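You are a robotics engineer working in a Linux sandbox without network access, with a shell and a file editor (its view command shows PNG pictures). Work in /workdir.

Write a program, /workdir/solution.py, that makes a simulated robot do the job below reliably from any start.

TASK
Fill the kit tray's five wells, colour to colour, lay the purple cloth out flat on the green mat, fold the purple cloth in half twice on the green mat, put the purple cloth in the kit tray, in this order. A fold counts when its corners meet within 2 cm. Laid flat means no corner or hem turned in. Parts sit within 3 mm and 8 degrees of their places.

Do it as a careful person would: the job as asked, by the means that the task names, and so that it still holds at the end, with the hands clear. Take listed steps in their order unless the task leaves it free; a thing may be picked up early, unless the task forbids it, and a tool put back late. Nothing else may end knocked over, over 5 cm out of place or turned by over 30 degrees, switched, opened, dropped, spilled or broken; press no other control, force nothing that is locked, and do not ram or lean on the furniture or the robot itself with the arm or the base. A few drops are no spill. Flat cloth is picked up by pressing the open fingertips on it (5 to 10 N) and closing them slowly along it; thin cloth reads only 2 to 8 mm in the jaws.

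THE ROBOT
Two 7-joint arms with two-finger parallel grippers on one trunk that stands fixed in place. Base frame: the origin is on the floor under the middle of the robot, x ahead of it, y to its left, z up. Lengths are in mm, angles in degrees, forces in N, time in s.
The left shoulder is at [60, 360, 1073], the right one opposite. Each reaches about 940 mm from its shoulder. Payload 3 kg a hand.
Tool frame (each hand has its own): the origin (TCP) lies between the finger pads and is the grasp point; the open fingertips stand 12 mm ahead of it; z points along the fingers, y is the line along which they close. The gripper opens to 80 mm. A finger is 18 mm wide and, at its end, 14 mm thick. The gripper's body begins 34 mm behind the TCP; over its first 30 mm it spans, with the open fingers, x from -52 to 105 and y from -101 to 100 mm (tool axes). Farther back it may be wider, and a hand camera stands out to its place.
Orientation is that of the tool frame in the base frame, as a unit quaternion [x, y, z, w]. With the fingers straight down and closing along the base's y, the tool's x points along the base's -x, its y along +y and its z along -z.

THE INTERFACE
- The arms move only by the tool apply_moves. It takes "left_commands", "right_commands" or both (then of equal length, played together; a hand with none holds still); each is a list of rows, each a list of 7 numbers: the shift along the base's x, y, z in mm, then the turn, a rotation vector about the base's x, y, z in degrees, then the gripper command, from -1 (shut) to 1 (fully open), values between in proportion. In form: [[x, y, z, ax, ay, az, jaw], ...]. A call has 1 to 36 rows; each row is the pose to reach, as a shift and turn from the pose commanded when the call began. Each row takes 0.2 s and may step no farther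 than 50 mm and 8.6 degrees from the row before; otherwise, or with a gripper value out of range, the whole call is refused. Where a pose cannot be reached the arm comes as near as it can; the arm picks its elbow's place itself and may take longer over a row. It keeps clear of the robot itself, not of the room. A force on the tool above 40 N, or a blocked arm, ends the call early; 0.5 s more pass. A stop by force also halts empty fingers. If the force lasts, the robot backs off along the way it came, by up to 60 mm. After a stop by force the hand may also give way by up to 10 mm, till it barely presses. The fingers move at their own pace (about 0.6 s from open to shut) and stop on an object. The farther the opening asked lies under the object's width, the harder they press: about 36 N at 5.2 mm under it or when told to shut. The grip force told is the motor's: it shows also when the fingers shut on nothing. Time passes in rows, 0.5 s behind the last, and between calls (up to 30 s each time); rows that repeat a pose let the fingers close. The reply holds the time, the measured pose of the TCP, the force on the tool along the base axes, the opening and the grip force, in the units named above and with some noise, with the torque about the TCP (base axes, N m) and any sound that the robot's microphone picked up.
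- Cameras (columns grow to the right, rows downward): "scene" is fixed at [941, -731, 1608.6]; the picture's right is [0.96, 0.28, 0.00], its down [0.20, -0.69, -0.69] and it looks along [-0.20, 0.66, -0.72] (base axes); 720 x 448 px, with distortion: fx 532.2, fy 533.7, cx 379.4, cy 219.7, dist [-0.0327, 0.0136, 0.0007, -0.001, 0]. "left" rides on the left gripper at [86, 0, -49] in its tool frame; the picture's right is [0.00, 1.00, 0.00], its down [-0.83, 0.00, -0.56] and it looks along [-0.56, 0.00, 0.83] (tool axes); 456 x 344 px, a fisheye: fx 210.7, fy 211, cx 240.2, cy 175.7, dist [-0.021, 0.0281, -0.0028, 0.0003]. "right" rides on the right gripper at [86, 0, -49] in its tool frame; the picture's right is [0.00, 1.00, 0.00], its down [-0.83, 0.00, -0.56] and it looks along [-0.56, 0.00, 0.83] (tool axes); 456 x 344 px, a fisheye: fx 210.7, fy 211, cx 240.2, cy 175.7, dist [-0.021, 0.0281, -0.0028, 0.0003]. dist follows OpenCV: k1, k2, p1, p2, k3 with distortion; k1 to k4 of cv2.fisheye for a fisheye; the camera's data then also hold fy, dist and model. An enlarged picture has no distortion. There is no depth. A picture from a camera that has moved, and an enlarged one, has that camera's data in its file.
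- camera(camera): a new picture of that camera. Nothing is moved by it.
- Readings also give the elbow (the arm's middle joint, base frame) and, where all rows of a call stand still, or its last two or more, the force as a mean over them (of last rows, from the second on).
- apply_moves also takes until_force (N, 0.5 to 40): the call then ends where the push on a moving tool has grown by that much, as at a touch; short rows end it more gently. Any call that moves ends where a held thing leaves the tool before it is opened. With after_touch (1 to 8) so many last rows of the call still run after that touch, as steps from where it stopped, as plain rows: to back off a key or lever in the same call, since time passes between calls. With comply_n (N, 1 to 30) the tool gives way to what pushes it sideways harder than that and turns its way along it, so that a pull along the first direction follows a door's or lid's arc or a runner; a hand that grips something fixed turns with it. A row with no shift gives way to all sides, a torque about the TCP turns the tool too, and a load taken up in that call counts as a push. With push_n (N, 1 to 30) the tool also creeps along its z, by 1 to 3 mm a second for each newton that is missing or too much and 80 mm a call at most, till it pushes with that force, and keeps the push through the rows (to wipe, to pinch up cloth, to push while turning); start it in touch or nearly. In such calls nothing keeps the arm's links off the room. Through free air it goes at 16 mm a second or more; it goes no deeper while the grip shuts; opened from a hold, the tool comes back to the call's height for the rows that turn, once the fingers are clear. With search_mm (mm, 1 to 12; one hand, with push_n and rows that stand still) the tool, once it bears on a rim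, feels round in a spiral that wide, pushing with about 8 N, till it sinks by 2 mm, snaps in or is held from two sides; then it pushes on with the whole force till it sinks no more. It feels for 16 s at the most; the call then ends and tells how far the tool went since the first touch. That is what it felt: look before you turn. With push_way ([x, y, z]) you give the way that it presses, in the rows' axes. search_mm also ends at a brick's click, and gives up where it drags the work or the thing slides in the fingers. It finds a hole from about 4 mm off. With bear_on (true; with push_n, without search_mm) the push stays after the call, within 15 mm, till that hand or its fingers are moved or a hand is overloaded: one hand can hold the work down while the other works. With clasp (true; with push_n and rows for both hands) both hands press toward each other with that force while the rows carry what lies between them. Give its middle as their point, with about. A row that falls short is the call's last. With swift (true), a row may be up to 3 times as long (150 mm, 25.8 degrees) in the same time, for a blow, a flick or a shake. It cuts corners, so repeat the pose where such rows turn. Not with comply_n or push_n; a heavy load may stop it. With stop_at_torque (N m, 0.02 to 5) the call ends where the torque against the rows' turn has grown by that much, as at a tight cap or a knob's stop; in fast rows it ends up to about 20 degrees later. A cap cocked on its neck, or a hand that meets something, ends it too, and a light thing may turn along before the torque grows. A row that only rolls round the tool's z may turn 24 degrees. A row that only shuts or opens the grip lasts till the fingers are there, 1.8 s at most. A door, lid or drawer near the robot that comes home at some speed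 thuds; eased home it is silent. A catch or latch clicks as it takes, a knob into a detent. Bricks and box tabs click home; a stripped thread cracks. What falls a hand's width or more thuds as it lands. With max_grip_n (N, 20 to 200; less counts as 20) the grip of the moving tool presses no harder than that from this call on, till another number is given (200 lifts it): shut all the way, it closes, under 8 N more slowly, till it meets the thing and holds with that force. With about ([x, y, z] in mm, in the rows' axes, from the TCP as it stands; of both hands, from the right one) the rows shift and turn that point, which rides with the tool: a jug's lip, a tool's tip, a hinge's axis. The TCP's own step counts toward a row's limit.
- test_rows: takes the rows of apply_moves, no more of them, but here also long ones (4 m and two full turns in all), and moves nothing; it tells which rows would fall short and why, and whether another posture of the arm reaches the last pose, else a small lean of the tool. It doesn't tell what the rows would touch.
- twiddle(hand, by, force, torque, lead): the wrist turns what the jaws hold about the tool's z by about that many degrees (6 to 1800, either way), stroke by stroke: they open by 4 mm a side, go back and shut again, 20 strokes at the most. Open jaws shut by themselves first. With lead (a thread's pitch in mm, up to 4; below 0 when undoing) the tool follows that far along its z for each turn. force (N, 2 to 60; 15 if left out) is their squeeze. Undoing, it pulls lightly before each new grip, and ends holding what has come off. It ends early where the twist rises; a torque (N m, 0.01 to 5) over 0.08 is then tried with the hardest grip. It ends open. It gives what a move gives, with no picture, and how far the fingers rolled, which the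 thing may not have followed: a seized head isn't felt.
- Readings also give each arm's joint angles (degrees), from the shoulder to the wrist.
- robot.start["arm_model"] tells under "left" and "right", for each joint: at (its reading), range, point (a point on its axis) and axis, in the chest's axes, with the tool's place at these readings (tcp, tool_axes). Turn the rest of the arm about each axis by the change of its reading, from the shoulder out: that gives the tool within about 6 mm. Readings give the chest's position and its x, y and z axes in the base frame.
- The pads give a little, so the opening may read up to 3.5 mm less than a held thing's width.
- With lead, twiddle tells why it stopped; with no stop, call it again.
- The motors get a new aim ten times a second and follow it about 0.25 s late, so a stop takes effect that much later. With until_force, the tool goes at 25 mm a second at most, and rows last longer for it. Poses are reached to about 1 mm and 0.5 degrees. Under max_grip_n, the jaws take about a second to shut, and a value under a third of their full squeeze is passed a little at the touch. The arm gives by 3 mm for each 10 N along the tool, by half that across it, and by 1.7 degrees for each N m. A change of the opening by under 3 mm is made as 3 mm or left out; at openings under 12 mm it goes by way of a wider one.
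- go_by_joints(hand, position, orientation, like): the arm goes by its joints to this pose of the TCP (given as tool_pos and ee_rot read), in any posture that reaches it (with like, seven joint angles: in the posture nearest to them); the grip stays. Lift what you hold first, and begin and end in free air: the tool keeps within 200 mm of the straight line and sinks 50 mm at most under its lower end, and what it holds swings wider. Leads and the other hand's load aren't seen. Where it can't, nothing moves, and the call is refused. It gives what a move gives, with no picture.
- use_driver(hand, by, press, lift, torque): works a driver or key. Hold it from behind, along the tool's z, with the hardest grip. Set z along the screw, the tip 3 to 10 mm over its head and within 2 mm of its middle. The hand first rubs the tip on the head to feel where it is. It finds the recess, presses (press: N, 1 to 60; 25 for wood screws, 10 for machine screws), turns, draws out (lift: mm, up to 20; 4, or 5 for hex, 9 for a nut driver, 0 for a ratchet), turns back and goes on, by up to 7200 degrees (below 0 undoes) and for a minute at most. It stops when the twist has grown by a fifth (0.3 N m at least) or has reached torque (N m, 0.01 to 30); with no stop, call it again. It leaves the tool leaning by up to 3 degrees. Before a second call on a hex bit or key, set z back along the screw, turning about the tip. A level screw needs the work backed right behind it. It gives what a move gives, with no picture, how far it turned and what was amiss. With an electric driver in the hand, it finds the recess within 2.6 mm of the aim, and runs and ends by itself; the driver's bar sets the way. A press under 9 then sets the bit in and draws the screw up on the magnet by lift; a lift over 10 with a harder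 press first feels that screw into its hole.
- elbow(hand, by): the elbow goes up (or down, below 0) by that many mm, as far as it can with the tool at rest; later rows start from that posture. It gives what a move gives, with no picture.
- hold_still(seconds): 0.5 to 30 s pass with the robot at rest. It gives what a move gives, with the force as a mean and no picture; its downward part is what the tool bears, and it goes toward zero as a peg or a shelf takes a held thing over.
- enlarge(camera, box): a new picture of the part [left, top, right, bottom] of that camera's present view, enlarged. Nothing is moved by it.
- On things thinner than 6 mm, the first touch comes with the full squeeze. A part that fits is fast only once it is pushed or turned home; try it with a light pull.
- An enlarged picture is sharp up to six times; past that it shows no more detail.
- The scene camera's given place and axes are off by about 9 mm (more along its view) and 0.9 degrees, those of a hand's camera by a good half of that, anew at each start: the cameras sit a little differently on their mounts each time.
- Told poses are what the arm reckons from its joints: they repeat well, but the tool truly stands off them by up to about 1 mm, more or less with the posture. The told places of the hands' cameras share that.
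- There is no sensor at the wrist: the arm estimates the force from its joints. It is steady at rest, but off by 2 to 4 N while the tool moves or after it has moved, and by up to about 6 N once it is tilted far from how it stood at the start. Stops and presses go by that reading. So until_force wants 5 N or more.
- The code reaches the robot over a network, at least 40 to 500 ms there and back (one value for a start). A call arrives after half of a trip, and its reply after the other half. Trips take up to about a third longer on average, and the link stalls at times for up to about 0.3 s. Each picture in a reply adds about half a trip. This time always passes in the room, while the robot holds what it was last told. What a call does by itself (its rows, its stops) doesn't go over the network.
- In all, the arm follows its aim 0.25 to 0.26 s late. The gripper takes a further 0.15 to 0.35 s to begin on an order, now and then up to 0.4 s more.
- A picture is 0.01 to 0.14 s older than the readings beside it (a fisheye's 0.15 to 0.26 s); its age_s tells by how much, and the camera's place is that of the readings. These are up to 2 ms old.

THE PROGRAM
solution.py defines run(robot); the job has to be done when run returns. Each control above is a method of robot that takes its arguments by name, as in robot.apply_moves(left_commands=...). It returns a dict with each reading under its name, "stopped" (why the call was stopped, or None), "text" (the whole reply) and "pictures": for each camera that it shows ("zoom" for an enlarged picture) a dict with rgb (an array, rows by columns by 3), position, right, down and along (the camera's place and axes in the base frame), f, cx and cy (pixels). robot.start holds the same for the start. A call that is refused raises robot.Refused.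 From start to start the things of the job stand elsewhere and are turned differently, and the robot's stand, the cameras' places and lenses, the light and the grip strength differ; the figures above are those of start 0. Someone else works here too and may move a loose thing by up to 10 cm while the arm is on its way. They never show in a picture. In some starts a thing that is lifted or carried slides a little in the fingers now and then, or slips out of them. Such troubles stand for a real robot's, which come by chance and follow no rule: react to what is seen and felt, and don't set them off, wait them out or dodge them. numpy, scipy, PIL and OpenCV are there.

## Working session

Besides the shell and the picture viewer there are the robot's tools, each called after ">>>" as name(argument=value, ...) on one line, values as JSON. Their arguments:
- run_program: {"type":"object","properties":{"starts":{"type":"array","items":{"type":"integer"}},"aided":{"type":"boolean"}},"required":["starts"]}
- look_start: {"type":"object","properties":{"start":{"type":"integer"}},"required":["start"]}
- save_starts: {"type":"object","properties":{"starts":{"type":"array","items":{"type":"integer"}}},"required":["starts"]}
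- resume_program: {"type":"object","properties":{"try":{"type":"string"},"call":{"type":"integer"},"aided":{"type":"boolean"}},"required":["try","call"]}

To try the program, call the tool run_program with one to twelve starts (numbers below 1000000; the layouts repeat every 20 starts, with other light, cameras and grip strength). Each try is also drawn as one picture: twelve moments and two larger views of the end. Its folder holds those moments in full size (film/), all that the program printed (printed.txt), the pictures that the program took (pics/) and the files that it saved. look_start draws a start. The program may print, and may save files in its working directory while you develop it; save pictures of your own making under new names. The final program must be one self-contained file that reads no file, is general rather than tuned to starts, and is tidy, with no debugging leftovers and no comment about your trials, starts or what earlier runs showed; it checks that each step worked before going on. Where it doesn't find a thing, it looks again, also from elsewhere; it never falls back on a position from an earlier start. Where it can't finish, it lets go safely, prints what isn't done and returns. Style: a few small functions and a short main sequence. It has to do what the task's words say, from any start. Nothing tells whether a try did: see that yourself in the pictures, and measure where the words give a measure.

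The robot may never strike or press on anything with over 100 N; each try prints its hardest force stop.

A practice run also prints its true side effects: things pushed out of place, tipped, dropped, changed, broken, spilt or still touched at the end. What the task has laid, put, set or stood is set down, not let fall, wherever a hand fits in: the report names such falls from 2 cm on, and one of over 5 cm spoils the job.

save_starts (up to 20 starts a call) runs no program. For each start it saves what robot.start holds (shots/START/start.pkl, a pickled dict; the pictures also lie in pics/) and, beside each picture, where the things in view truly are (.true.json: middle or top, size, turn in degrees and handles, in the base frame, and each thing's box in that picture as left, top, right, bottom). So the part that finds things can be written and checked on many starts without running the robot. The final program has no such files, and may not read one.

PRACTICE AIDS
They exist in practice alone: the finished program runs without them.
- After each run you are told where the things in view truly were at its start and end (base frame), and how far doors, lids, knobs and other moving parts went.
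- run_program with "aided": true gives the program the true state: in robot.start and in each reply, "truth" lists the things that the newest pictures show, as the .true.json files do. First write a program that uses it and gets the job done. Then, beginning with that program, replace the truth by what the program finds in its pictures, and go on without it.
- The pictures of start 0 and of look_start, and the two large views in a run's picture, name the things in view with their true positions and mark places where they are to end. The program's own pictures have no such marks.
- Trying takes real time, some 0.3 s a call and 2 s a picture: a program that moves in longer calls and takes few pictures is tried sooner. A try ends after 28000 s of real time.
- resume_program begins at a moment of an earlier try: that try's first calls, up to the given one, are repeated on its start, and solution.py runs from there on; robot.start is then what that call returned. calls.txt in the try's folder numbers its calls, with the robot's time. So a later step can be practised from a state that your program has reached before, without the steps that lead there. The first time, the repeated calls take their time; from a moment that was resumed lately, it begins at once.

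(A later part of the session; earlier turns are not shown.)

```bash
cd /workdir && sed -n 480,930p solution.py
```

```text
def shows_in_well(view, part, foot):
    """Whether the part's colour fills the space over its well."""
    height, radius = part.pieces[0][-1][0], part.pieces[0][0][1]
    across = unit(np.cross(UP, foot - view.origin))
    body = [foot + h * UP + share * radius * across
            for h, share in product(np.linspace(24, height - 4, 9), np.linspace(-0.6, 0.6, 7))]
    return view.sample(part_mask(view, part), body).mean() > 0.65


def inspect_tray(rig, tray):
    """Where the tray stands now, by its dark outline, and the parts that show in their wells."""
    rig.park("left")
    eye = at_height(tray.middle - 110 * toward(rig.radial("right", tray.middle)), rig.table + 320)
    rig.go("right", np.r_[rig.eye_pose("right", eye, rig.radial("right", eye), LOOK_DOWN + 15), 80], rest=1)
    view = rig.zoom("right", around(at_height(tray.middle, rig.table), 220))
    brightness, length = view.colours().max(2), tray.box().size[0]
    for patch in blobs(np.uint8(brightness < 0.55 * np.percentile(brightness, 75)), 5000):
        rim = view.on_plane(rim_of(patch), rig.table + WALL)[:, :2]
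        box = rectangle(rim, tray.box())
        seen = Tray(box.place((length - box.size[0]) / 2, 0), box.yaw)  # parts may hide the far wall
        old, new = (np.mean(dist(t.box().border()[:, None], rim).min(1) < 8) for t in (tray, seen))
        if new > max(0.7, old + 0.2):
            tray = seen
    return tray, [part for part in PARTS if shows_in_well(view, part, home(rig, tray, part).foot)]


# ---------------------------------------------------------------- seeing the parts

Stance = namedtuple("Stance", "foot axis")
STANDING, LYING = (20, 20, 0.2, 0.1, 0.1, 0.1), (20, 20, 0.2, 0.1, 0.1, 30)
HELD, SLIPPING = (3, 3, 0.1, 3, 3, 0.1), (3, 3, 10, 3, 3, 0.1)
VIEWPOINTS = [([790, -110], [610, -160]), ([730, -330], [610, -170]), ([700, 60], [620, -120]),
              ([720, -30], [630, 110]), ([540, 130], [680, 100]), ([620, 0], [770, 0]), ([600, -200], [770, -160]),
              ([560, -420], [720, -400]), ([700, -560], [720, -380])]  # where the camera goes, and what it looks at


def skin(profile, stance, count=32):
    """Points on the circles of a profile."""
    side = unit(np.cross(stance.axis, [0.31, 0.57, 0.76]))
    spokes = toward(np.arange(count) * 360 / count) @ [side, np.cross(stance.axis, side)]
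    return np.vstack([stance.foot + height * stance.axis + radius * spokes for height, radius in profile])


def whole_profile(part):
    return np.array(sum(part.pieces, []) + part.top, float)


def outside(view, profile, stance, px):
    """By how many pixels px lie outside the outline of a convex piece."""
    points = view.pixels(skin(profile, stance))
    hull = points[cv2.convexHull(np.float32(points), returnPoints=False)[:, 0]]
    normals = unit((np.roll(hull, -1, 0) - hull) @ [[0, -1], [1, 0]] + 1e-9)
    return (px @ normals.T - (hull * normals).sum(1)).max(1)


def outside_colour(view, part, stance, px):
    gap = np.min([outside(view, piece, stance, px) for piece in part.pieces], axis=0)
    hides = part.top and (view.origin - stance.foot) @ stance.axis > part.top[0][0]
    return np.maximum(gap, -outside(view, part.top, stance, px)) if hides else gap


def part_mask(view, part):
    return cv2.morphologyEx(view.mask("pot" if part.colour == "green" else part.colour), cv2.MORPH_OPEN,
                            np.ones((3, 3)))


def fit_part(view, part, blob, guess, slack):
    """Fits a part's outline to a patch of its colour. slack: how far it may shift (mm) and turn (degrees)."""
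    inner = 0.5 if slack in (STANDING, LYING) else 1.0  # the table's glare eats into a patch
    px, slack = rim_of(blob), np.array(slack, float)
    px = px[np.all((px > 1) & (px < view.size - 2), axis=1)]
    px = px[::max(1, len(px) // 200)]
    pivot = guess.foot + part.grip * guess.axis
    grain = (pivot - view.origin) @ view.axes[:, 2] / view.K[0, 0]

    def stance(p):
        axis = Rotation.from_rotvec(p[3:] * slack[3:], degrees=True).apply(guess.axis)
        return Stance(pivot + p[:3] * slack[:3] - part.grip * axis, axis)

    def misses(p, scale):
        gap = (outside_colour(view, part, stance(p), px) + 0.5) * grain / scale
        return np.r_[np.where(gap > 0, 1, -inner) * np.sqrt(np.log1p(gap ** 2)), p]

    p = np.zeros(6)
    for scale in (4.0, 1.5, max(0.4, grain)):
        p = least_squares(misses, p, args=(scale,), max_nfev=15).x
    return stance(p)


def agreement(view, part, patches, stance):
    """How well one of the patches fills the outline of a part with that stance, from 0 to 1."""
    box = view.pixels(skin(whole_profile(part), stance))
    low, high = np.clip([box.min(0), box.max(0) + 1], 0, view.size).astype(int)
    px = np.mgrid[low[0]:high[0], low[1]:high[1]].reshape(2, -1).T
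    px = px[outside_colour(view, part, stance, px) < 0.5]
    shared = [int(patch[px[:, 1], px[:, 0]].sum()) for patch in patches]
    return max([both / (len(px) + int(patch.sum()) - both) for both, patch in zip(shared, patches)], default=0)


def likely_stances(view, part, patches, table):
    """How the part could stand or lie on the table to give one of these patches."""
    length, radius = np.max(sum(part.pieces, []), axis=0)
    for patch in patches:
        px = np.argwhere(patch)[:, ::-1]
        spots = view.on_plane(px, table + radius)
        if radius < 2 * dist(spots, spots.mean(0)).max() < 4 * length:
            foot = at_height(view.on_plane(px.mean(0), table + 0.6 * length)[0], table)
            yield fit_part(view, part, patch, Stance(foot, UP), STANDING)
            axis = np.linalg.svd(spots - spots.mean(0), full_matrices=False)[2][0]
            for way in (axis, -axis):
                yield fit_part(view, part, patch, Stance(spots.mean(0) - way * length / 2, way), LYING)


def lies(stance):
    return stance.axis[2] < 0.5


def top_cue(view, part, stance):
    """How much the end of a lying part that is taken for its top looks it: a dark tip, or a cap of deeper colour."""
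    rgb = np.log(view.colours())

    def tone(low, high, aside=0):
        points = stance.foot + np.outer(np.linspace(low, high, 9), stance.axis) + aside * np.cross(UP, stance.axis)
        return np.array([view.sample(rgb[..., k], points) for k in range(3)])

    length = whole_profile(part)[-1, 0]
    if part.top:
        tip = part.top[0][0] + 3, length - 3
        return min(abs(tone(*tip) - tone(*tip, aside)).mean() for aside in (-18, 18))
    return np.ptp(tone(length - 9, length - 3), axis=0).mean() - np.ptp(tone(3, 12), axis=0).mean()


def refit(rig, part, guess, slack):
    """A close look at a part that is thought to have that stance: the stance seen, how well it fits, the view."""
    view = rig.zoom("right", [around(guess.foot + h * guess.axis, r + 12) for h, r in whole_profile(part)])
    wanted = np.zeros(view.size[::-1], np.uint8)
    cv2.fillConvexPoly(wanted, cv2.convexHull(np.int32(view.pixels(skin(whole_profile(part), guess)))), 1)
    blob = max(blobs(part_mask(view, part)), key=lambda b: np.sum(b & wanted), default=None)
    if blob is None or not np.any(blob & wanted):
        return guess, 0.0, view
    fits = [fit_part(view, part, blob, guess, slack)]
    if slack == STANDING:  # glare on its foot makes a part seem farther off than it is
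        nearer = unit(at_height(view.origin - guess.foot, 0))
        fits += [fit_part(view, part, blob, Stance(fits[0].foot + step * nearer, UP), slack) for step in (6, 12)]
    stance = max(fits, key=lambda fit: agreement(view, part, [blob], fit))
    return stance, agreement(view, part, [blob], stance), view


def examine(rig, part, stance):
    """A lying part's stance as seen from right above, which also tells its top from its foot. None if it is not so."""
    length = part.pieces[-1][-1][0]
    rig.look_over("right", (stance.foot + length / 2 * stance.axis)[:2], 60)
    fits = [refit(rig, part, way, LYING) for way in (stance, Stance(stance.foot + length * stance.axis, -stance.axis))]
    stance, quality, _ = max(fits, key=lambda fit: fit[1] + top_cue(fit[2], part, fit[0]))
    return stance if quality > 0.55 else None


def confirmed(part, guesses, sightings):
    """The guess at a stance that fits the pictures from two places, if one does."""
    scores = [sorted([0] + [agreement(view, part, patches, guess) for view, patches in sightings])[-2:]
              for guess in guesses]
    (second, first), guess = max(zip(scores, guesses), key=lambda pair: np.prod(pair[0]), default=((0, 0), None))
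    return guess if second > 0.38 and first > 0.5 else None


def survey(rig, parts):
    """The stances of the loose parts, looked for from one place after another."""
    sightings, guesses, found = {p.colour: [] for p in parts}, {p.colour: [] for p in parts}, {}
    for height, (eye, target) in product((270, 235), VIEWPOINTS):
        heading = rig.radial("right", eye)
        lean = np.degrees(np.arctan2(np.subtract(target, eye) @ toward(heading), height))
        pose = rig.eye_pose("right", np.r_[eye, rig.table + height], heading, LOOK_DOWN + 0.6 * lean)
        rig.go("right", np.r_[pose, 80], rest=1)
        view = rig.zoom("right", [around(np.r_[target, rig.table] + [0, y, 0], 100) for y in (-130, 0, 130)])
        for part in (part for part in parts if part.colour not in found):
            patches = blobs(part_mask(view, part))[:5]
            sightings[part.colour].append((view, patches))
            guesses[part.colour] += likely_stances(view, part, patches, rig.table)
            stance = confirmed(part, guesses[part.colour], sightings[part.colour])
            if stance and lies(stance):
                guesses[part.colour] = [guess for guess in guesses[part.colour] if not lies(guess)]
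                stance = examine(rig, part, stance)
            if stance:
                found[part.colour] = stance
        if len(found) == len(parts):
            break
    return found


# ---------------------------------------------------------------- moving the parts

Move = namedtuple("Move", "gap part take put")  # the hand's clearance at the part, and its poses there and at the well
WAIST = 0.6  # a lying part is first taken at this share of its grip height


def home(rig, tray, part):
    return Stance(at_height(tray.well(part), rig.table + FLOOR), UP)


def solid_points(part, stance):
    heights, radii = whole_profile(part).T
    steps = np.linspace(0, heights[-1], 12)
    return skin(list(zip(steps, np.interp(steps, heights, radii))) + [(heights[-1], 0)], stance, 12)


def obstacles(rig, tray, stances, without):
    solids = [solid_points(part, stances[part.colour]) for part in PARTS
              if part.colour in stances and part is not without]
    block = tray.place(np.full(30, 63), np.linspace(-100, 100, 30))  # where the row of wells rises
    return np.vstack(solids + [at_height(tray.box().border(), rig.table + WALL), at_height(block, rig.table + RING)])


def clearance(pose, points):
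    """The least gap between the hand at that pose and those points."""
    local = attitude(*pose[3:6]).inv().apply(points - pose[:3])
    local[:, 1] = abs(local[:, 1])
    gap = pose[6] / 2
    boxes = np.array([[[-9, gap, -10], [9, gap + 14, 12]], [[-11, gap, -34], [11, gap + 28, -10]],  # the finger
                      [[-52, -1, -160], [38, 101, -34]], [[0, -1, -160], [105, 30, -34]]])          # body and camera
    over = np.maximum(boxes[:, :1] - local, local - boxes[:, 1:])
    return np.min(dist(np.maximum(over, 0), 0) + np.minimum(over.max(-1), 0))


def headroom(pose, points):
    return min(clearance(raised(pose, rise), points) for rise in (0, 15, 30, 50))


def grips(rig, point, tilt, opening, points):
    """Leaning poses at that point, the best first."""
    out = rig.radial("right", point)
    poses = [np.r_[point, out + turn, tilt, CAMERA_AHEAD["right"], opening] for turn in range(-130, 51, 5)]
    poses = [pose for pose in poses if rig.spare_reach("right", pose) > 6]
    return sorted(poses, key=lambda pose: 0.03 * abs(pose[3] - out) - min(headroom(pose, points), 12))


def girth(part, height):
    """The width that the fingers meet at that height of a part."""
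    heights, radii = whole_profile(part).T
    return 2 * np.interp(np.linspace(height - 12, height + 6, 7), heights, radii).max()


def plan_move(rig, tray, stances, part):
    """How to take a part and, if it stands, how to put it in its well."""
    stance, points = stances[part.colour], obstacles(rig, tray, stances, part)
    if lies(stance):
        point = at_height(stance.foot + WAIST * part.grip * stance.axis, max(stance.foot[2], rig.table + 15))
        opening = girth(part, WAIST * part.grip) + 12
        takes = [np.r_[rig.upright("right", point, bearing(stance.axis) + flip, 20), opening] for flip in (0, 180)]
        moves = [Move(headroom(take, points), part, take, None) for take in takes if -215 < take[5] < 105]
        return max(moves, key=lambda move: move.gap)
    width = girth(part, part.grip)
    puts = grips(rig, home(rig, tray, part).foot + part.grip * UP, part.tilt, width + 9, points)
    for take in grips(rig, stance.foot + part.grip * UP, part.tilt, width + 16, points)[:12]:
        for put in puts[:5:2]:
            if rig.can_reach("right", raised(take, 100), take, raised(take, 100), raised(put, 60), put):
                return Move(headroom(take, points), part, take, put)
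    return Move(-np.inf, part, None, None)


def first_clear(rig, tray, stances, parts):
    """The move of the first of those parts that the hand gets at freely; failing that, the least tight one."""
    moves = [Move(-np.inf, None, None, None)]
    for part in parts:
        if moves[-1].gap < 4:
            moves.append(plan_move(rig, tray, stances, part))
    return max(moves, key=lambda move: move.gap)


def carry_rise(take, put, points, drop, radius):
    """The least lift at which the hand passes over everything, with a load that hangs so low and reaches so far."""
    for rise in range(40, 130, 10):
        poses = np.linspace(raised(take, rise), np.r_[put[:2], take[2] + rise, put[3:]], 25)[:-5]
        under = [points[dist(points[:, :2], pose[:2]) < radius + 10, 2].max(initial=0) for pose in poses]
        if max(under) < take[2] - drop + rise - 22 and min(clearance(pose, points) for pose in poses) > 10:
            break
    return rise


def grasp(rig, pose, width):
    """Comes down to a pose and shuts the fingers; tells whether something that wide is in them."""
    over = np.r_[at_height(pose, min(rig.at("right")[2], rig.table + 135)), pose[3:]]
    if not rig.go("right", over, raised(pose, 25), step=35):
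        rig.go("right", pose, step=8, until_force=9)
    if dist(rig.at("right"), pose[:3]) < 7:
        rig.jaws(["right"], 0, rows=7, max_grip_n=25)
        if abs(rig.width("right") - width) < 7:
            return True
    rig.jaws(["right"], pose[6])
    rig.go("right", at_height(rig.at("right"), rig.table + 160), step=30)
    return False


def pick(rig, stances, move):
    """Grips a standing part after a last close look; tells whether it is in the fingers."""
    part, stance, pose = move.part, stances[move.part.colour], move.take
    if rig.go("right", np.r_[pose[:2] + 35 * toward(pose[3]), rig.table + 150, pose[3:6], 80], rest=1):
        return False
    seen, quality, _ = refit(rig, part, stance, STANDING)
    return (quality > 0.3 and dist(seen.foot, stance.foot) < np.clip(move.gap, 7, 20)
            and grasp(rig, np.r_[at_height(seen.foot, rig.table + part.grip), pose[3:]], girth(part, part.grip)))


def let_go(rig):
    rig.jaws(["right"], rig.width("right") + 9)
    back = rig.at("right") + np.r_[-30 * toward(rig.angles["right"][0]), 50]
    rig.go("right", back, at_height(back, rig.table + 170), step=25)


def lower(rig, pose, top):
    """Carries the held part at the height top to a pose and lowers it till it touches; tells whether it did."""
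    rig.jaws(["right"], 0, rows=2)
    way = (at_height(rig.at("right"), top), np.r_[at_height(pose, top), pose[3:6]],
           at_height(pose, min(top, pose[2] + 25)))
    return (rig.width("right") > 5 and not rig.go("right", *way, step=30)
            and rig.go("right", raised(pose, -14)[:3], step=5, until_force=6) and rig.width("right") > 5)


def insert(rig, tray, part):
    """Sets the held part into its well, by the seen places of its foot and of the ring; tells whether it sat down."""
    z, well, drop = rig.table + RING, tray.well(part), part.grip
    for _ in range(5):
        rig.go("right", at_height(well - 65 * toward(tray.yaw), z + 25 + drop), rest=1)
        if rig.width("right") < 5:
            return False
        hangs = rig.at("right")[2] - refit(rig, part, Stance(rig.at("right") - drop * UP, UP), SLIPPING)[0].foot[2]
        drop = hangs if abs(hangs - drop) > 5 else drop
        held, quality, _ = refit(rig, part, Stance(rig.at("right") - drop * UP, UP), HELD)
        heading, tilt, _ = rig.angles["right"]
        lean = np.degrees(np.arcsin(held.axis[:2] @ toward(heading)))
        if abs(lean) > 4:
            rig.go("right", np.r_[rig.at("right"), heading, tilt + lean])
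            continue
        foot = held.foot - rig.at("right")
        ring = ring_centre(rig.zoom("right", around(at_height(well, z), 40)), part, well, z)
        if quality < 0.5 or ring is None:
            return False
        rig.go("right", at_height(ring, z + 25) - foot, at_height(ring, z + 18) - foot, step=25, rest=1)
        rig.go("right", at_height(ring, rig.table + FLOOR - 6) - foot, step=5, until_force=7)
        depth = z - (rig.at("right") + foot)[2]
        if depth > 6:
            return True
        drop += max(0.0, -1 - depth)  # it stands on the rim, which shows how far it hangs from the fingers
        rig.go("right", rig.at("right") + 25 * UP, step=15)
    return False


def bare_places(rig, own):
    """Places on the mat that have nothing near them but those points, the nearest to the right arm first."""
    view = rig.look_over("right", np.array([670.0, 120.0]), 200)
    mat = cv2.morphologyEx(view.mask("mat"), cv2.MORPH_CLOSE, np.ones((9, 9)))
    places = np.mgrid[605:790:15, 0:250:15].reshape(2, -1).T
    spots = places[:, None] + np.vstack([radius * toward(np.arange(0, 360, 15)) for radius in (6, 18, 30, 42)])
    owned = np.array([dist(near[:, None], own[:, :2]).min(1) < 20 for near in spots])
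    places = places[np.all(owned | (view.sample(mat, at_height(spots, rig.table)) > 0.5), axis=1)]
    if not len(places):
        raise Trouble("there is no room on the mat to set a part down")
    return places[np.argsort(dist(places, rig.shoulder["right"][:2]))]


def seat(rig, tray, stances, move):
    """Takes a standing part to its well; where it will not go in, it is put back."""
    part, put = move.part, move.put
    if pick(rig, stances, move):
        take = rig.pose("right")
        rise = carry_rise(take, put, obstacles(rig, tray, stances, part), part.grip, part.ring)
        over = np.r_[put[:2] - 65 * toward(tray.yaw), take[2] + rise, put[3:6]]
        if rig.go("right", raised(take, rise), over, step=30) or not insert(rig, tray, part):
            lower(rig, take, take[2] + max(rise, 70))
        let_go(rig)


def set_aside(rig, tray, stances, move):
    """Puts a standing part that is in the way far out on the mat."""
    part, points = move.part, obstacles(rig, tray, stances, move.part)
    places = bare_places(rig, solid_points(part, stances[part.colour]))
    poses = [np.r_[place, rig.table + part.grip, rig.radial("right", place), move.take[4:]] for place in places]
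    put = max((pose for pose in poses if rig.spare_reach("right", pose) > 25),
              key=lambda pose: dist(pose[:2], places[0]) + 10 * min(headroom(pose, points), 12))
    if pick(rig, stances, move):
        lower(rig, put, put[2] + carry_rise(rig.pose("right"), put, points, part.grip, part.ring))
        let_go(rig)


def righting_poses(rig, part, foot, heading):
    """Poses at a part that lies along heading: over its waist, leaning over its top, and with the part upright."""
    height = max(16.0, whole_profile(part)[:, 1].max())
    waist, neck = (foot[:2] + share * part.grip * toward(heading) for share in (WAIST, 1))
    rest = [CAMERA_AHEAD["right"], girth(part, WAIST * part.grip) + 16]
    return (np.r_[waist, rig.table + height, heading, 0, rest], np.r_[neck, rig.table + height, heading, -24, rest],
            np.r_[neck, rig.table + part.grip, heading, 66, rest])


def plan_righting(rig, part, stance, points):
    """How a fallen part is to lie on the mat, so that the hand can swing it upright."""
    for place, turn in product(bare_places(rig, solid_points(part, stance)), (60, 80, 100)):
        heading = rig.radial("right", place) - turn
        foot = np.r_[place - WAIST * part.grip * toward(heading), stance.foot[2]]
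        _, leaning, upright = poses = righting_poses(rig, part, foot, heading)
        way = raised(leaning, 90), leaning, raised(leaning, 30), raised(upright, 14), upright
        if (all(headroom(pose, points) > 8 and rig.spare_reach("right", pose) > 10 for pose in poses)
                and rig.can_reach("right", *way)):
            return Stance(foot, np.r_[toward(heading), 0])
    raise Trouble(f"there is no room to stand the {part.colour} part up")


def swing_up(rig, part, meant):
    """Takes a part from over its top, if it is seen to lie as meant, and swings it upright low over the mat."""
    seen = examine(rig, part, meant) or meant
    if seen.axis @ meant.axis > 0.95:
        flat, leaning, upright = righting_poses(rig, part, seen.foot, bearing(seen.axis))
        rig.go("right", raised(leaning, 145))
        if grasp(rig, leaning, girth(part, part.grip)):
            turns = np.arange(0, 91, 30)
            heights = toward(turns) @ [flat[2] - rig.table, part.grip] + rig.table + 14
            rig.go("right", *[np.r_[leaning[:2], z, leaning[3], leaning[4] + turn] for z, turn in zip(heights, turns)])
            lower(rig, upright, heights[-1])
            let_go(rig)


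def stand_up(rig, tray, stances, move):
    """Lays a fallen part out on the mat and stands it up there; tells whether the fingers got hold of it."""
    part, take, stance = move.part, move.take, stances[move.part.colour]
    points = obstacles(rig, tray, stances, part)
    meant = plan_righting(rig, part, stance, points)
    flat = righting_poses(rig, part, meant.foot, bearing(meant.axis))[0]
    lay = np.r_[rig.upright("right", flat[:3], take[3] - take[5] + flat[3] - bearing(stance.axis)), take[6]]
    rig.go("right", np.r_[at_height(take, rig.table + 160), take[3:]])
    if not grasp(rig, take, girth(part, WAIST * part.grip)):
        return False
    reach = whole_profile(part)[-1, 0] - WAIST * part.grip
    laid = lower(rig, lay, take[2] + carry_rise(take, lay, points, part.ring, reach))
    rig.jaws(["right"], flat[6])
    rig.go("right", rig.at("right") + 110 * UP, step=25)
    if laid:
        swing_up(rig, part, meant)
    return True


def roll_clear(rig, tray, stances, move):
    """Rolls a lying part under the shut fingertips, away from what leaves no room for the hand at it."""
    part, stance, points = move.part, stances[move.part.colour], obstacles(rig, tray, stances, move.part)
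    across = np.r_[toward(bearing(stance.axis) + 90), 0]
    way = max((across, -across), key=lambda way: headroom(move.take + np.r_[25 * way, np.zeros(4)], points))
    top = at_height(move.take, stance.foot[2] + girth(part, WAIST * part.grip) / 2 + 12)
    poses = [np.r_[rig.upright("right", top + shift * way, bearing(stance.axis) + turn, 20), 0]
             for shift in range(-6, 10, 3) for turn in (0, 180, 45, 135, 225, 315, 90, 270)]
    pose = max((pose for pose in poses if -215 < pose[5] < 105), key=lambda pose: min(headroom(pose, points), 2))
    if rig.touch_down("right", pose):
        rig.go("right", rig.at("right") + 2 * (13 - (pose[:3] - top) @ way) * way, step=3, **pressing(5))
    rig.go("right", at_height(rig.at("right"), rig.table + 160), step=25)
```

```bash
cd /workdir && sed -n 930,1383p solution.py
```

```text
def fill_wells(rig, tray):
    """Seats one part after another, each time by a fresh look at the table. Gives the tray as it stands then."""
    for _ in range(30):
        tray, seated = inspect_tray(rig, tray)
        todo = [part for part in PARTS if part not in seated]
        if not todo:
            return tray
        stances = {**survey(rig, todo), **{part.colour: home(rig, tray, part) for part in seated}}
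        loose = [part for part in todo if part.colour in stances]
        waiting = [part for part in loose
                   if not lies(stances[part.colour]) and any(other.colour in part.after for other in todo)]
        move = first_clear(rig, tray, stances, [part for part in loose if part not in waiting])
        if move.take is None:
            break
        blockers = [part for part in waiting if headroom(move.take, solid_points(part, stances[part.colour])) < 2]
        aside = first_clear(rig, tray, stances, blockers)
        if aside.gap > 0:
            set_aside(rig, tray, stances, aside)
        elif lies(stances[move.part.colour]):
            if move.gap < -2 or not stand_up(rig, tray, stances, move):
                roll_clear(rig, tray, stances, move)
        elif move.gap > -3:
            seat(rig, tray, stances, move)
        else:
            break
    raise Trouble("these parts could not be found, got at or seated: " + ", ".join(part.colour for part in todo))


# ---------------------------------------------------------------- seeing the cloth

CLOTH, MAT = np.array([290.0, 290.0]), np.array([680.0, 700.0])
CREASE = 6.0  # what a fold's round takes off the half length


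def outline(rig, view, colour):
    """The rim of the largest patch of a colour on the table, a point every 2 mm, and where the picture cuts it."""
    patches = blobs(cv2.morphologyEx(view.mask(colour), cv2.MORPH_CLOSE, np.ones((5, 5))), 1500)
    if not patches:
        return np.zeros((0, 2)), np.zeros(0, bool)
    px = rim_of(patches[0])
    rim = gaussian_filter1d(view.on_plane(px, rig.table + 2)[:, :2], 1.0, axis=0, mode="wrap")
    along = np.cumsum(dist(rim, np.roll(rim, 1, 0)))
    keep = np.searchsorted(along, np.arange(0, min(along[-1], 8000), 2.0))
    return rim[keep], np.any((px[keep] < 1) | (px[keep] > view.size - 2), axis=1)


def spot_cloth(rig):
    """Roughly where the scene camera sees the cloth; the middle of the robot's reach where it does not."""
    rig.park(*HANDS)
    view = rig.overview()
    patches = blobs(view.mask("purple"), 100)
    return view.on_plane(np.argwhere(patches[0]).mean(0)[::-1], rig.table)[0, :2] if patches else np.array([700.0, 0])


def see_cloth(rig, centre, radius):
    """The cloth's whole outline; it is looked for round centre first."""
    places = [(centre, radius), (centre, 280)] + [(np.array([720.0, y]), 280) for y in (-350, 200, -80)]
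    for _ in range(8):
        centre, radius = places.pop(0)
        view = rig.look_over(rig.free_hand(centre), centre, radius)
        rim, cut = outline(rig, view, "purple")
        if len(rim) and not cut.any():
            return rim
        if len(rim):
            places.insert(0, ((rim.min(0) + rim.max(0)) / 2, min(radius + 60, 300)))
        if not places:
            break
    raise Trouble("the purple cloth was not found")


def see_sheet(rig, bench, expected):
    """The cloth as a rectangle, and its rim as far as it lies on the table."""
    rim = see_cloth(rig, expected.middle, dist(expected.size, 0) / 2 + 35)
    rim = rim[bench.local(rim)[:, 0] > 12]
    if len(rim) < 50:
        raise Trouble("the purple cloth is not on the table")
    sheet = rectangle(rim, expected)
    return sheet, rim


def shortfall(bench, rim, points):
    """How far the rim stays from those of the points that lie on the table."""
    return dist(points[:, None], rim).min(1) * (bench.local(points)[:, 0] > 15)


def sharp_corners(rim, leg=22):
    """The rim's corners as (flaw, tip, inward bearing); two straight hems at a right angle have the least flaw."""
    turning = np.sign(cv2.contourArea(np.float32(rim), oriented=True))
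    steps = np.arange(len(rim))[:, None], np.arange(1, leg + 1)
    back, ahead = (rim[(steps[0] + way * steps[1]) % len(rim)] - rim[:, None] for way in (-1, 1))
    back, ahead = (hem[..., 0] + 1j * hem[..., 1] for hem in (back, ahead))
    angle = turning * np.angle(back[:, -1] * ahead[:, -1].conj(), deg=True) % 360
    bend = sum(abs((hem * np.exp(-1j * np.angle(hem[:, -1:]))).imag).max(1) for hem in (back, ahead))
    flaw = bend + abs(angle - 90) / 8
    inward = np.angle(ahead[:, -1], deg=True) + turning * angle / 2
    found = np.flatnonzero((flaw == minimum_filter1d(flaw, leg, mode="wrap")) & (angle < 165))
    return [(flaw[i], rim[i], inward[i]) for i in sorted(found, key=flaw.__getitem__)]


# ---------------------------------------------------------------- holding the cloth by a hem

SKEW = {"left": -35.0, "right": 10.0}  # the hands point inward, so that they fit side by side
HANDS_APART, OVERHANG = 118.0, 24.0
LEVEL_ARM = {"left": [50, 45, -45, 140, 130, 50, -50], "right": [12, 51, 36, 112, -117, 51, 44]}


def hem_pose(hand, tip, heading, dip, opening):
    """One finger over the other, pointing along heading and down by dip, with the lower one's end at tip."""
    turn = attitude(heading, 90 - dip, -90) * Rotation.from_euler("y", -SKEW[hand], degrees=True)
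    heading, upright, roll = turn.as_euler("ZYZ", degrees=True)
    return np.r_[tip - turn.apply([0, opening / 2, 12]), heading, 180 - upright, roll, opening]


def trace(rig, spots, heading, way, **options):
    """Moves each hand's lower fingertip through (ahead of its spot, over the table, dip, opening)."""
    ways = {hand: [hem_pose(hand, at_height(spot + ahead * toward(heading), rig.table + height), heading, dip, opening)
                   for ahead, height, dip, opening in way] for hand, spot in spots.items()}
    return rig.move(ways, **options)


def go_before_edge(rig, bench, spots, opening):
    for hand in HANDS:
        if hand not in spots:
            rig.park(hand)
    for hand, spot in spots.items():
        aside = spot + Frame(0, bench.yaw).place(-60, 80 if hand == "left" else -150)
        rig.swing(hand, hem_pose(hand, at_height(aside, rig.table + 190), bench.yaw, 45, 0), LEVEL_ARM[hand])
    trace(rig, spots, bench.yaw, [(-60, 90, 40, opening)])


def find_bench(rig):
    """Axes from the table's edge, which is felt for, along the mat's right side."""
    rig.park("right")
    for centre in ([680.0, 160], [680.0, -20], [640.0, 340]):
        rim, cut = outline(rig, rig.look_over("left", np.array(centre), 260), "green")
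        if np.sum(~cut) > 200:
            mat = fit_frame(rim[~cut], Frame(rim.min(0) + MAT / 2, 0.0, MAT))
            corner = mat.corners()[0]
            if dist(rim[~cut], corner).min() < 15:
                break
    else:
        raise Trouble("the green mat was not found")
    bench = Frame(corner, mat.yaw)
    spots = {"right": bench.place(0, 100)}
    go_before_edge(rig, bench, spots, 0)
    trace(rig, spots, bench.yaw, [(-60, 30, 30, 0)])
    free = not trace(rig, spots, bench.yaw, [(-55, -18, 30, 0)], step=5, until_force=7)
    felt = free and trace(rig, spots, bench.yaw, [(5, -18, 30, 0)], step=3, until_force=6)
    edge = bench.local(rig.at("right") + rig.turn("right").apply([[0, -14, 12], [0, 14, 12]]))[:, 0].max()
    trace(rig, spots, bench.yaw, [(-60, -18 if free else 30, 30, 0), (-60, 170, 45, 0)])
    if not felt:
        raise Trouble("the table's edge was not found")
    return Frame(bench.place(edge, 0), mat.yaw)


def holding(rig, hands):
    return all(rig.width(hand) > 1.1 for hand in hands)


def scoop(rig, bench, sides):
    """Grips the hem that hangs over the table's edge, from below. Gives each hand's spot, or None where one missed."""
    spots = {hand: bench.place(-4 - 9 * abs(np.sin(np.radians(SKEW[hand]))), y) for hand, y in sides.items()}
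    go_before_edge(rig, bench, spots, 60)
    if not trace(rig, spots, bench.yaw, [(-55, -28, 30, 60), (0, -32, 30, 60)], step=20):
        trace(rig, spots, bench.yaw, [(0, 0, 30, 60)], step=10, rest=1)
        trace(rig, spots, bench.yaw, [(0, 0, 30, 0)], step=5, rest=3, max_grip_n=200)
        if holding(rig, spots):
            return spots
        trace(rig, spots, bench.yaw, [(0, 0, 30, 30)], step=5, rest=2)
    trace(rig, spots, bench.yaw, [(-60, -10, 30, 30), (-60, 170, 45, 30)], step=20)
    rig.park(*HANDS)
    return None


def set_down(rig, spots, heading, height, dip):
    """Lays the held hem back from the hanging cloth onto the spots and lets go. Tells whether the hands kept hold."""
    trace(rig, spots, heading, [(75, height + 78, 80, 0), (30, height + 36, 72, 0), (7, height + 12, dip + 2, 0),
                                (0, height, dip, 0)], step=15, rest=2)
    kept = holding(rig, spots)
    trace(rig, spots, heading, [(0, height, dip, 18)], step=4, rest=2)
    back = 42 * toward(dip)
    trace(rig, spots, heading, [(-back[0], height + back[1], dip, 18), (-50, height + 90, dip, 18)], step=12)
    trace(rig, spots, heading, [(-70, 180, dip, 18)])
    rig.park(*HANDS)
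    return kept


# ---------------------------------------------------------------- working the cloth from above

def shove(rig, sheet, goal):
    """Presses on the cloth near its leading side and slides it, flat as it is, to goal. Gives its likely place."""
    turn, most = goal.yaw - sheet.yaw, abs(sheet.size / 2 - 70)
    lead = np.clip(70 * unit(sheet.local(goal.middle) + 1e-6), -most, most) * (abs(turn) < 50)
    start, end = sheet.place(*lead), goal.place(*lead)
    hand = rig.free_hand(sheet.middle)
    roll = min(165, 165 + turn) if hand == "left" else max(-165, turn - 165)
    pose = np.r_[start, rig.table + 14, rig.radial(hand, start), 0, roll, 80]
    down = rig.touch_down(hand, pose)
    if down:
        rig.go(hand, np.r_[end, rig.at(hand)[2], pose[3:5], roll - turn], step=10, **pressing(8))
    rig.go(hand, rig.at(hand) + 20 * UP, rig.at(hand) + 90 * UP, step=25)
    return goal._replace(size=sheet.size) if down else sheet


def bring(rig, bench, sheet, goal, within):
    """Slides the cloth until its corners are seen that near to those of goal."""
    for _ in range(4):
        if dist(sheet.corners(), goal._replace(size=sheet.size).corners()).max() < within:
            return sheet
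        sheet = see_sheet(rig, bench, shove(rig, sheet, goal))[0]
    raise Trouble("the purple cloth would not slide into place")


def plan_pinch(rig, bench, corners, points, inside, opening):
    """The hand, tip, inward bearing and pose for the first of those corners that can be pinched."""
    for flaw, tip, inward in corners:
        spot = at_height(tip + inside * toward(inward), rig.table + 13)
        for hand, side in (("left", -90), ("right", 90)):
            pose = np.r_[rig.upright(hand, spot, inward + side), opening]
            if (min(bench.local([tip, spot[:2]])[:, 0]) > 14 and rig.spare_reach(hand, pose) > 8
                    and abs(pose[5] - 0.3 * CAMERA_AHEAD[hand]) < 145 and clearance(pose, points) > 8):
                return hand, tip, inward, pose
    raise Trouble("no corner of the purple cloth is in reach")


def pinch_corner(rig, bench, rim, points):
    """Pinches the cloth up just inside a corner; tells which hand has it."""
    tried = []
    for inside, opening in ((31, 30), (35, 38), (31, 30), (35, 38), (40, 46), (35, 38), (45, 60)):
        if tried:
            rim = see_cloth(rig, rim.mean(0), 230)
        corners = sorted(sharp_corners(rim), key=lambda c: c[0] + 3 * sum(dist(at, c[1]) < 60 for at in tried))
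        hand, tip, inward, pose = plan_pinch(rig, bench, corners, points, inside, opening)
        tried.append(tip)
        rig.park(HANDS[hand == "left"])
        rig.go(hand, raised(pose, 130), rest=1)
        view = rig.zoom(hand, around(at_height(tip, rig.table), 70))
        close = outline(rig, view, "purple")[0]
        if not len(close) or dist(close, tip).min() > 15:
            continue
        for _, seen, way in sharp_corners(close):
            if dist(seen, tip) < 15 and abs(wrap(way - inward)) < 20:
                pose[:2], pose[5] = seen + inside * toward(way), pose[5] - wrap(way - inward)
                break
        if rig.touch_down(hand, pose):
            pose = rig.pose(hand)
            widths = np.r_[np.linspace(opening, 0, opening // 4 + 1), 0, 0, 0]
            rig.play({hand: [np.r_[pose[:6], w] for w in widths]}, max_grip_n=200, **pressing(7))
        rig.go(hand, rig.at(hand) + np.r_[25 * toward(inward), 100], step=30)
        if rig.opening[hand] == 0 and holding(rig, [hand]):
            return hand
    raise Trouble("the purple cloth could not be pinched up")


# Ways to drag the hanging cloth over the table's edge: bench x, bench y, height, bearing of the pull.
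DRAGS = {"left": [(-80, 210, 430, 0), (-90, 210, 200, 0), (-60, 210, 21, 0), (40, 210, 21, 0), (280, 210, 21, 0)],
         "right": [(-80, -110, 440, 0), (-100, 90, 210, 0), (-90, 190, 90, 0), (-60, 280, 26, 0), (40, 280, 26, 0),
                   (90, 275, 28, -15), (160, 205, 26, -40), (220, 130, 24, -48)]}


def spread_by_corner(rig, bench, hand):
    """Lifts the cloth by the held corner and draws it low over the table's edge, which opens it out."""
    x, y = bench.local(rig.at(hand))
    yaw = bench.yaw + (90 if hand == "right" else -90)
    way = [rig.upright(hand, at_height(bench.place(x, y), rig.table + z), yaw + pull, 46)
           for x, y, z, pull in [(min(x, 150), y, 440, 0)] + DRAGS[hand]]
    low = next(k for k, pose in enumerate(way) if pose[2] < rig.table + 50)
    if not rig.go(hand, at_height(bench.place(x + 15, y), rig.table + 260), way[0], step=30) and holding(rig, [hand]):
        if not rig.go(hand, *way[1:low + 1], step=30, rest=3):
            rig.go(hand, *way[low + 1:], step=13)
    rig.jaws([hand], 20)
    rig.go(hand, rig.at(hand) + 30 * UP, step=15)
    rig.park(hand)


# ---------------------------------------------------------------- the cloth's steps

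def take_hem(rig, bench, sheet):
    """Slides the cloth's near hem out over the table's edge and grips it with a hand at each corner."""
    for _ in range(3):
        side = 130 + sheet.size[1] / 4
        sheet = bring(rig, bench, sheet, Frame(bench.place(sheet.size[0] / 2 + 45, side), bench.yaw), 35)
        goal = Frame(bench.place(sheet.size[0] / 2 - OVERHANG, side), bench.yaw)
        sheet = see_sheet(rig, bench, shove(rig, sheet, goal))[0]._replace(size=sheet.size)
        right, left = bench.local(sheet.corners()[[0, 3]])[:, 1]
        inset = min(19.0, (sheet.size[1] - HANDS_APART) / 2)
        spots = scoop(rig, bench, {"left": left - inset, "right": right + inset})
        if spots:
            return sheet, spots
        sheet = see_sheet(rig, bench, sheet)[0]._replace(size=sheet.size)
    raise Trouble("the purple cloth's hem could not be gripped")


def lift_hem(rig, bench, spots, ahead, height):
    way = [(-2, 30, 50, 0), (ahead / 4, 70, 72, 0), (ahead / 2, 130, 84, 0), (ahead, height, 86, 0)]
    trace(rig, spots, bench.yaw, way, step=25, rest=2)


def spread_by_hem(rig, bench, sheet):
    """Lets the cloth hang from its near hem and draws it low over the table's edge, which smooths it."""
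    sheet, spots = take_hem(rig, bench, sheet)
    lift_hem(rig, bench, spots, -35, 300)
    trace(rig, spots, bench.yaw, [(-55, 200, 86, 0), (-55, 14, 86, 0)], step=25, rest=2)
    trace(rig, spots, bench.yaw, [(185, 14, 86, 0)], step=13)
    trace(rig, spots, bench.yaw, [(185, 14, 86, 24)], step=4, rest=2)
    trace(rig, spots, bench.yaw, [(185, 50, 86, 24), (150, 180, 80, 24)], step=15)
    rig.park(*HANDS)


def lies_flat(bench, sheet, rim):
    """Whether the cloth fills its whole square: every hem straight and every corner out."""
    border, corners = sheet.border(), sheet.corners()
    curls = shortfall(bench, rim, corners)
    for flaw, tip, _ in sharp_corners(rim):
        curls[(dist(corners, tip) < 12) & (flaw < 6.5)] = 0
    hems = shortfall(bench, rim, border[dist(border[:, None], corners).min(1) > 40])
    return hems.max() < 9 and curls.max() < 7 and np.all(sheet.size > CLOTH - 7)


def best_hem(bench, sheet, rim, turns):
    """The sheet's frame, turned by those quarter turns after which its near hem is the longest and straightest."""
    def flaw(frame):
        gaps = shortfall(bench, rim, np.linspace(*frame.corners()[[0, 3]], 15))
        return gaps.mean() - frame.size[1] / 3 + abs(frame.yaw - bench.yaw) / 30

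    return min((Frame(sheet.middle, sheet.yaw + 90 * k, np.roll(sheet.size, k)) for k in turns), key=flaw)


def lay_flat(rig, bench, points):
    """Ends with the cloth seen lying open and square on the mat."""
    goal, passes = Frame(bench.place(190, 200), bench.yaw, CLOTH), 0
    expected = goal._replace(middle=spot_cloth(rig))
    for _ in range(20):
        sheet, rim = see_sheet(rig, bench, expected)
        heaped = cv2.contourArea(np.float32(rim)) < 0.55 * CLOTH.prod()
        hangs, expected = bench.local(rim)[:, 0].min() < 16, goal._replace(middle=bench.place(120, 200))
        if heaped and hangs:
            patch = Frame(rim.mean(0), bench.yaw, np.array([140.0, 140.0]))
            expected = goal._replace(middle=shove(rig, patch, patch._replace(middle=patch.place(110, 0))).middle)
        elif heaped:
            spread_by_corner(rig, bench, pinch_corner(rig, bench, rim, points))
        elif hangs or dist(sheet.middle, goal.middle) > 45:
            expected = shove(rig, sheet, goal)._replace(size=CLOTH)
        elif not lies_flat(bench, sheet, rim):
            passes += 1
            spread_by_hem(rig, bench, best_hem(bench, sheet, rim, (0, 1, -1, 2) if passes % 3 else (2,)))
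        elif bench.local(sheet.corners())[:, 0].min() < 22:
            expected = shove(rig, sheet, goal)
        else:
            return sheet
    raise Trouble("the purple cloth does not lie flat")


def laid_corner(rig, hand, guess, outward):
    """The corner of the cloth's laid half near guess, as the holding hand's camera sees it."""
    view = rig.zoom(hand, around(at_height(guess, rig.table), 60))
    rim, cut = outline(rig, view, "purple")
    rim = rim[~cut & (dist(rim, guess) < 55)]
    if not len(rim):
        return None
    reach = rim @ toward(outward)
    return rim[reach > reach.max() - 2].mean(0)


def aim_fold(rig, bench, sheet, spots, spring):
    """Where the hands must go to put the corners that they hold on the two that are laid."""
    shifts = {}
    for hand, held in zip(("right", "left"), sheet.corners()[[0, 3]]):
        guess = held + 90 * toward(bench.yaw)
        corner = laid_corner(rig, hand, guess, bench.yaw + (135 if hand == "left" else -135))
        shifts[hand] = Frame(held, bench.yaw).local(guess if corner is None else corner)
    across = np.mean([shift[1] for shift in shifts.values()]) + 0.3 * spring
    return {hand: Frame(spot, bench.yaw).place(shifts[hand][0] + spring, across) for hand, spot in spots.items()}


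def fold(rig, bench, sheet, spring):
    """Lifts the near hem, lays the far half down and the held half back on it, short by what it will spring out."""
    sheet, spots = take_hem(rig, bench, sheet)
    lift_hem(rig, bench, spots, -35, 300)
    way = [(-35, 220, 86, 0), (75, 195, 85, 0), (200, 195, 80, 0), (200, 145, 80, 0)]
    trace(rig, spots, bench.yaw, way, step=20, rest=2)
    spots = aim_fold(rig, bench, sheet, spots, spring)
    if not set_down(rig, spots, bench.yaw, 23, 62):
        raise Trouble("the purple cloth slipped out of a hand")
    middle = np.mean(list(spots.values()), 0) + 50 * toward(bench.yaw)
    size = np.array([sheet.size[0] / 2 - CREASE, sheet.size[1]])
    folded, rim = see_sheet(rig, bench, Frame(middle, bench.yaw, size))
    excess, gaps = np.ptp(folded.local(rim), axis=0) - size, shortfall(bench, rim, folded.corners())
    if np.any(abs(excess - 10) > [14, 20]) or gaps.max() > 20:
        raise Trouble("the corners of the purple cloth's fold do not meet")
    return folded


def stow(rig, bench, tray, packet):
    """Carries the folded cloth by the side where its hems meet and lays it in the tray's compartment."""
    tray = inspect_tray(rig, tray)[0]
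    packet, spots = take_hem(rig, bench, packet)
    lift_hem(rig, bench, spots, 10, 220)
    goal = Frame(tray.place(-31, 0), wrap(4 * tray.yaw) / 4, packet.size)
    if not holding(rig, spots):
        goal = packet._replace(middle=packet.place(130, 0))  # back onto the mat
    spots = {hand: goal.place(*packet.local(spot) + [14, 2]) for hand, spot in spots.items()}
    trace(rig, spots, goal.yaw, [(75, 220, 86, 0), (105, 165, 82, 0)], step=25, rest=2)
    trace(rig, spots, goal.yaw, [(102, 130, 80, 0)], step=12)
    if not set_down(rig, spots, goal.yaw, 27, 64):
        raise Trouble("the purple cloth slipped out of a hand")
    rim = see_sheet(rig, bench, goal)[1]
    if np.any(abs(tray.local(rim) - [-31, 0]) > [105, 112]) or np.any(np.ptp(goal.local(rim), axis=0) > CLOTH / 2 + 27):
        raise Trouble("the purple cloth does not lie folded in the tray")


def pack_cloth(rig, tray):
    """Lays the cloth flat, folds it twice and stows it; where a step goes wrong, it starts afresh."""
    bench = find_bench(rig)
    points = obstacles(rig, tray, {part.colour: home(rig, tray, part) for part in PARTS}, None)
    for retries in (2, 1, 0):
        try:
            strip = fold(rig, bench, lay_flat(rig, bench, points), 0)
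            packet = fold(rig, bench, Frame(strip.middle, strip.yaw - 90, strip.size[::-1]), 7)
            return stow(rig, bench, tray, packet)
        except Trouble:
            if not retries:
                raise


# ---------------------------------------------------------------- the job

def let_all_go(rig):
    """Lowers what the hands still hold, well over the table, till it rests on something, and opens them."""
    hands = [hand for hand in HANDS if rig.opening[hand] == 0 and holding(rig, [hand])]
    if hands:
        rig.move({hand: [np.maximum(rig.at(hand), [600, -np.inf, 0])] for hand in hands}, step=20)
        rig.move({hand: [at_height(rig.at(hand), rig.table)] for hand in hands}, step=5, until_force=6)
        rig.jaws(hands, max(rig.width(hand) for hand in hands) + 15)


def run(robot):
    rig = Rig(robot)
    undone = ["filling the wells", "laying the cloth flat, folding it twice and putting it in the tray"]
    try:
        rig.move({hand: [np.r_[PARKED[hand], 80]] for hand in HANDS})
        tray = fill_wells(rig, measure_tray(rig))
        undone.pop(0)
        pack_cloth(rig, tray)
        undone = ["keeping the wells filled"]
        fill_wells(rig, tray)
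        print("Done: the five wells are filled and the cloth lies folded in the tray.")
    except Exception as reason:
        print(f"Stopped: {reason}. Not done: {'; '.join(undone)}.")
        let_all_go(rig)
    rig.park(*HANDS)
```

```bash
cd /workdir && python3 dev/t6.py 067; python3 dev/t5.py 067; cat dev/t5.py dev/t6.py; ls runs/067_start324
```

```text
324 26 ['25/3', '23/3', '25/3', '25/3', '22/3', '125/0', '32/0']
325 26 ['21/3', '21/3', '21/3', '21/3', '22/3', '125/0', '32/0']
326 26 ['23/3', '23/3', '23/3', '23/3', '22/3', '125/0', '26/0']
327 26 ['21/3', '21/3', '16/0', '25/3', '26/3', '36/0', '21/3', '125/0', '26/0']
328 26 ['31/3', '33/3', '31/3', '31/3', '32/3', '125/0', '32/0']
329 26 ['25/3', '25/3', '25/3', '23/3', '22/3', '125/0', '26/0']
330 26 ['15/0', '21/3', '21/3', '21/3', '21/3', '22/3', '119/0', '32/0']
331 26 ['23/3', '21/3', '21/3', '21/3', '22/3', '125/0', '26/0']
332 26 ['25/3', '25/3', '25/3', '25/3', '25/3', '125/0', '32/0']
333 26 ['21/3', '21/3', '21/3', '21/3', '22/3', '125/0', '32/0']
334 26 ['21/3', '21/3', '21/3', '21/3', '22/3', '125/0', '32/0']
335 26 ['23/3', '23/3', '21/3', '21/3', '22/3', '125/0', '32/0']
324 | 295x296 fill 0.97 xmin 569 ymin 69 | 148x299 fill 0.97 xmin 587 ymin 80 | 151x153 fill 0.97 xmin 598 ymin 92 | 155x160 fill 0.97 xmin 666 ymin -188
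325 | 302x304 fill 0.97 xmin 564 ymin 60 | 154x318 fill 0.95 xmin 563 ymin 64 | 160x160 fill 0.96 xmin 583 ymin 84 | 162x165 fill 0.97 xmin 663 ymin -190
326 | 293x297 fill 0.97 xmin 568 ymin 68 | 149x300 fill 0.96 xmin 591 ymin 70 | 152x152 fill 0.97 xmin 599 ymin 97 | 154x158 fill 0.97 xmin 672 ymin -194
327 | 295x299 fill 0.97 xmin 561 ymin 60 | 150x305 fill 0.95 xmin 584 ymin 64 | 151x154 fill 0.97 xmin 593 ymin 90 | 164x168 fill 0.97 xmin 665 ymin -189
328 | 294x296 fill 0.97 xmin 572 ymin 64 | 147x298 fill 0.98 xmin 595 ymin 68 | 150x153 fill 0.97 xmin 595 ymin 89 | 148x152 fill 0.97 xmin 674 ymin -185
329 | 299x300 fill 0.97 xmin 565 ymin 62 | 150x303 fill 0.98 xmin 585 ymin 65 | 155x155 fill 0.97 xmin 588 ymin 92 | 161x164 fill 0.97 xmin 663 ymin -178
330 | 293x296 fill 0.97 xmin 565 ymin 68 | 147x297 fill 0.97 xmin 582 ymin 79 | 150x153 fill 0.97 xmin 592 ymin 94 | 151x155 fill 0.97 xmin 668 ymin -194
331 | 297x300 fill 0.97 xmin 565 ymin 66 | 149x303 fill 0.97 xmin 585 ymin 67 | 154x155 fill 0.97 xmin 592 ymin 94 | 150x154 fill 0.97 xmin 669 ymin -184
332 | 297x303 fill 0.97 xmin 559 ymin 61 | 150x304 fill 0.98 xmin 584 ymin 65 | 154x156 fill 0.97 xmin 595 ymin 94 | 155x158 fill 0.97 xmin 675 ymin -184
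333 | 298x299 fill 0.97 xmin 573 ymin 61 | 149x303 fill 0.97 xmin 590 ymin 70 | 153x155 fill 0.97 xmin 597 ymin 86 | 155x158 fill 0.97 xmin 664 ymin -191
334 | 293x299 fill 0.97 xmin 563 ymin 67 | 150x302 fill 0.96 xmin 590 ymin 66 | 151x153 fill 0.97 xmin 596 ymin 95 | 154x159 fill 0.97 xmin 671 ymin -189
335 | 296x297 fill 0.97 xmin 570 ymin 63 | 147x301 fill 0.98 xmin 593 ymin 64 | 152x155 fill 0.97 xmin 600 ymin 88 | 148x152 fill 0.97 xmin 668 ymin -190
"sheet of the cloth's states in unaided runs, from the program's own pictures"
import sys; sys.path.insert(0,'/workdir/dev')
from off import *
g={}; exec(open('/tmp/tidy_1.py').read(),g); globals().update({k:v for k,v in g.items() if not k.startswith('__')})
class R: table=740.
tiles=[]
for run in sorted(glob.glob(f'/workdir/runs/{sys.argv[1]}*')):
    seq=[]
    for f in sorted(glob.glob(run+'/pics/*_zoom.json')):
        d=json.load(open(f))
        if d['position'][2]<1000 or d['along'][2]>-0.9: continue
        v=View(pic(f[:-4]+'png'),np.zeros(6),np.ones(3)); rim,cut=outline(R,v,'purple')
        if len(rim) and not cut.any(): seq.append((cv2.contourArea(np.float32(rim))/290**2,rim,v))
    half=next(i for i,s in enumerate(seq) if 0.42<s[0]<0.58 and any(t[0]>0.9 for t in seq[:i]) and not any(t[0]>0.7 for t in seq[i:]))
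    flat=max(i for i in range(half) if seq[i][1][:,0].min()>547 and seq[i][0]>0.93 and seq[i][1].mean(0)[0]>706)
    quarter=next(i for i in range(half,len(seq)) if seq[i][0]<0.32)
    row=[]; txt=run[-3:]
    for i in (flat,half,quarter,len(seq)-1):
        a,rim,v=seq[i]; c=rim.mean(0); r=200; n=150
        pts=at_height(np.stack(np.meshgrid(c[0]+r-np.arange(n)*2*r/n,c[1]+r-np.arange(n)*2*r/n,indexing='ij'),-1),741)
        px=v.pixels(pts).astype(np.float32); row.append(cv2.remap(v.pic['rgb'],px[...,0],px[...,1],cv2.INTER_LINEAR))
        size=np.sort(cv2.minAreaRect(np.float32(rim))[1]); txt+=f' | {size[0]:.0f}x{size[1]:.0f} fill {a*290**2/size.prod():.2f} xmin {rim[:,0].min():.0f} ymin {rim[:,1].min():.0f}'
    cv2.putText(row[0],run[-3:],(2,12),0,0.45,(255,255,255),1); tiles.append(np.hstack(row)); print(txt)
if len(tiles)%2: tiles.append(tiles[0]*0)
cv2.imwrite('/workdir/dev/s.png',np.vstack([np.hstack(tiles[i:i+2]) for i in range(0,len(tiles),2)])[...,::-1])
"calls per round of the parts stage, and the number of calls of the cloth stage"
import glob,json,sys
for run in sorted(sum([glob.glob(f'/workdir/runs/{p}*') for p in sys.argv[1:]],[])):
    calls=[l.split() for l in open(run+'/calls.txt')]
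    zc=[int(c[0]) for c in calls if c[3]=='enlarge']; zs=sorted(glob.glob(run+'/pics/*_zoom.json')); looks=[]; wells=[]
    for n,f in zip(zc,zs):
        d=json.load(open(f)); p=d['position']
        if abs(p[2]-1060)<20 and abs(p[0]-672)<20 and abs(p[1]+146)<12 and d['along'][0]>0.15: looks.append(n); wells.append(0)
        elif looks and p[2]<990 and p[0]>760 and -260<p[1]<30: wells[-1]+=1
    print(run[-3:],looks[0],[f'{b-a}/{w}' for a,b,w in zip(looks,looks[1:],wells)])
calls.txt
film
film.png
pics
printed.txt
solution.py
```

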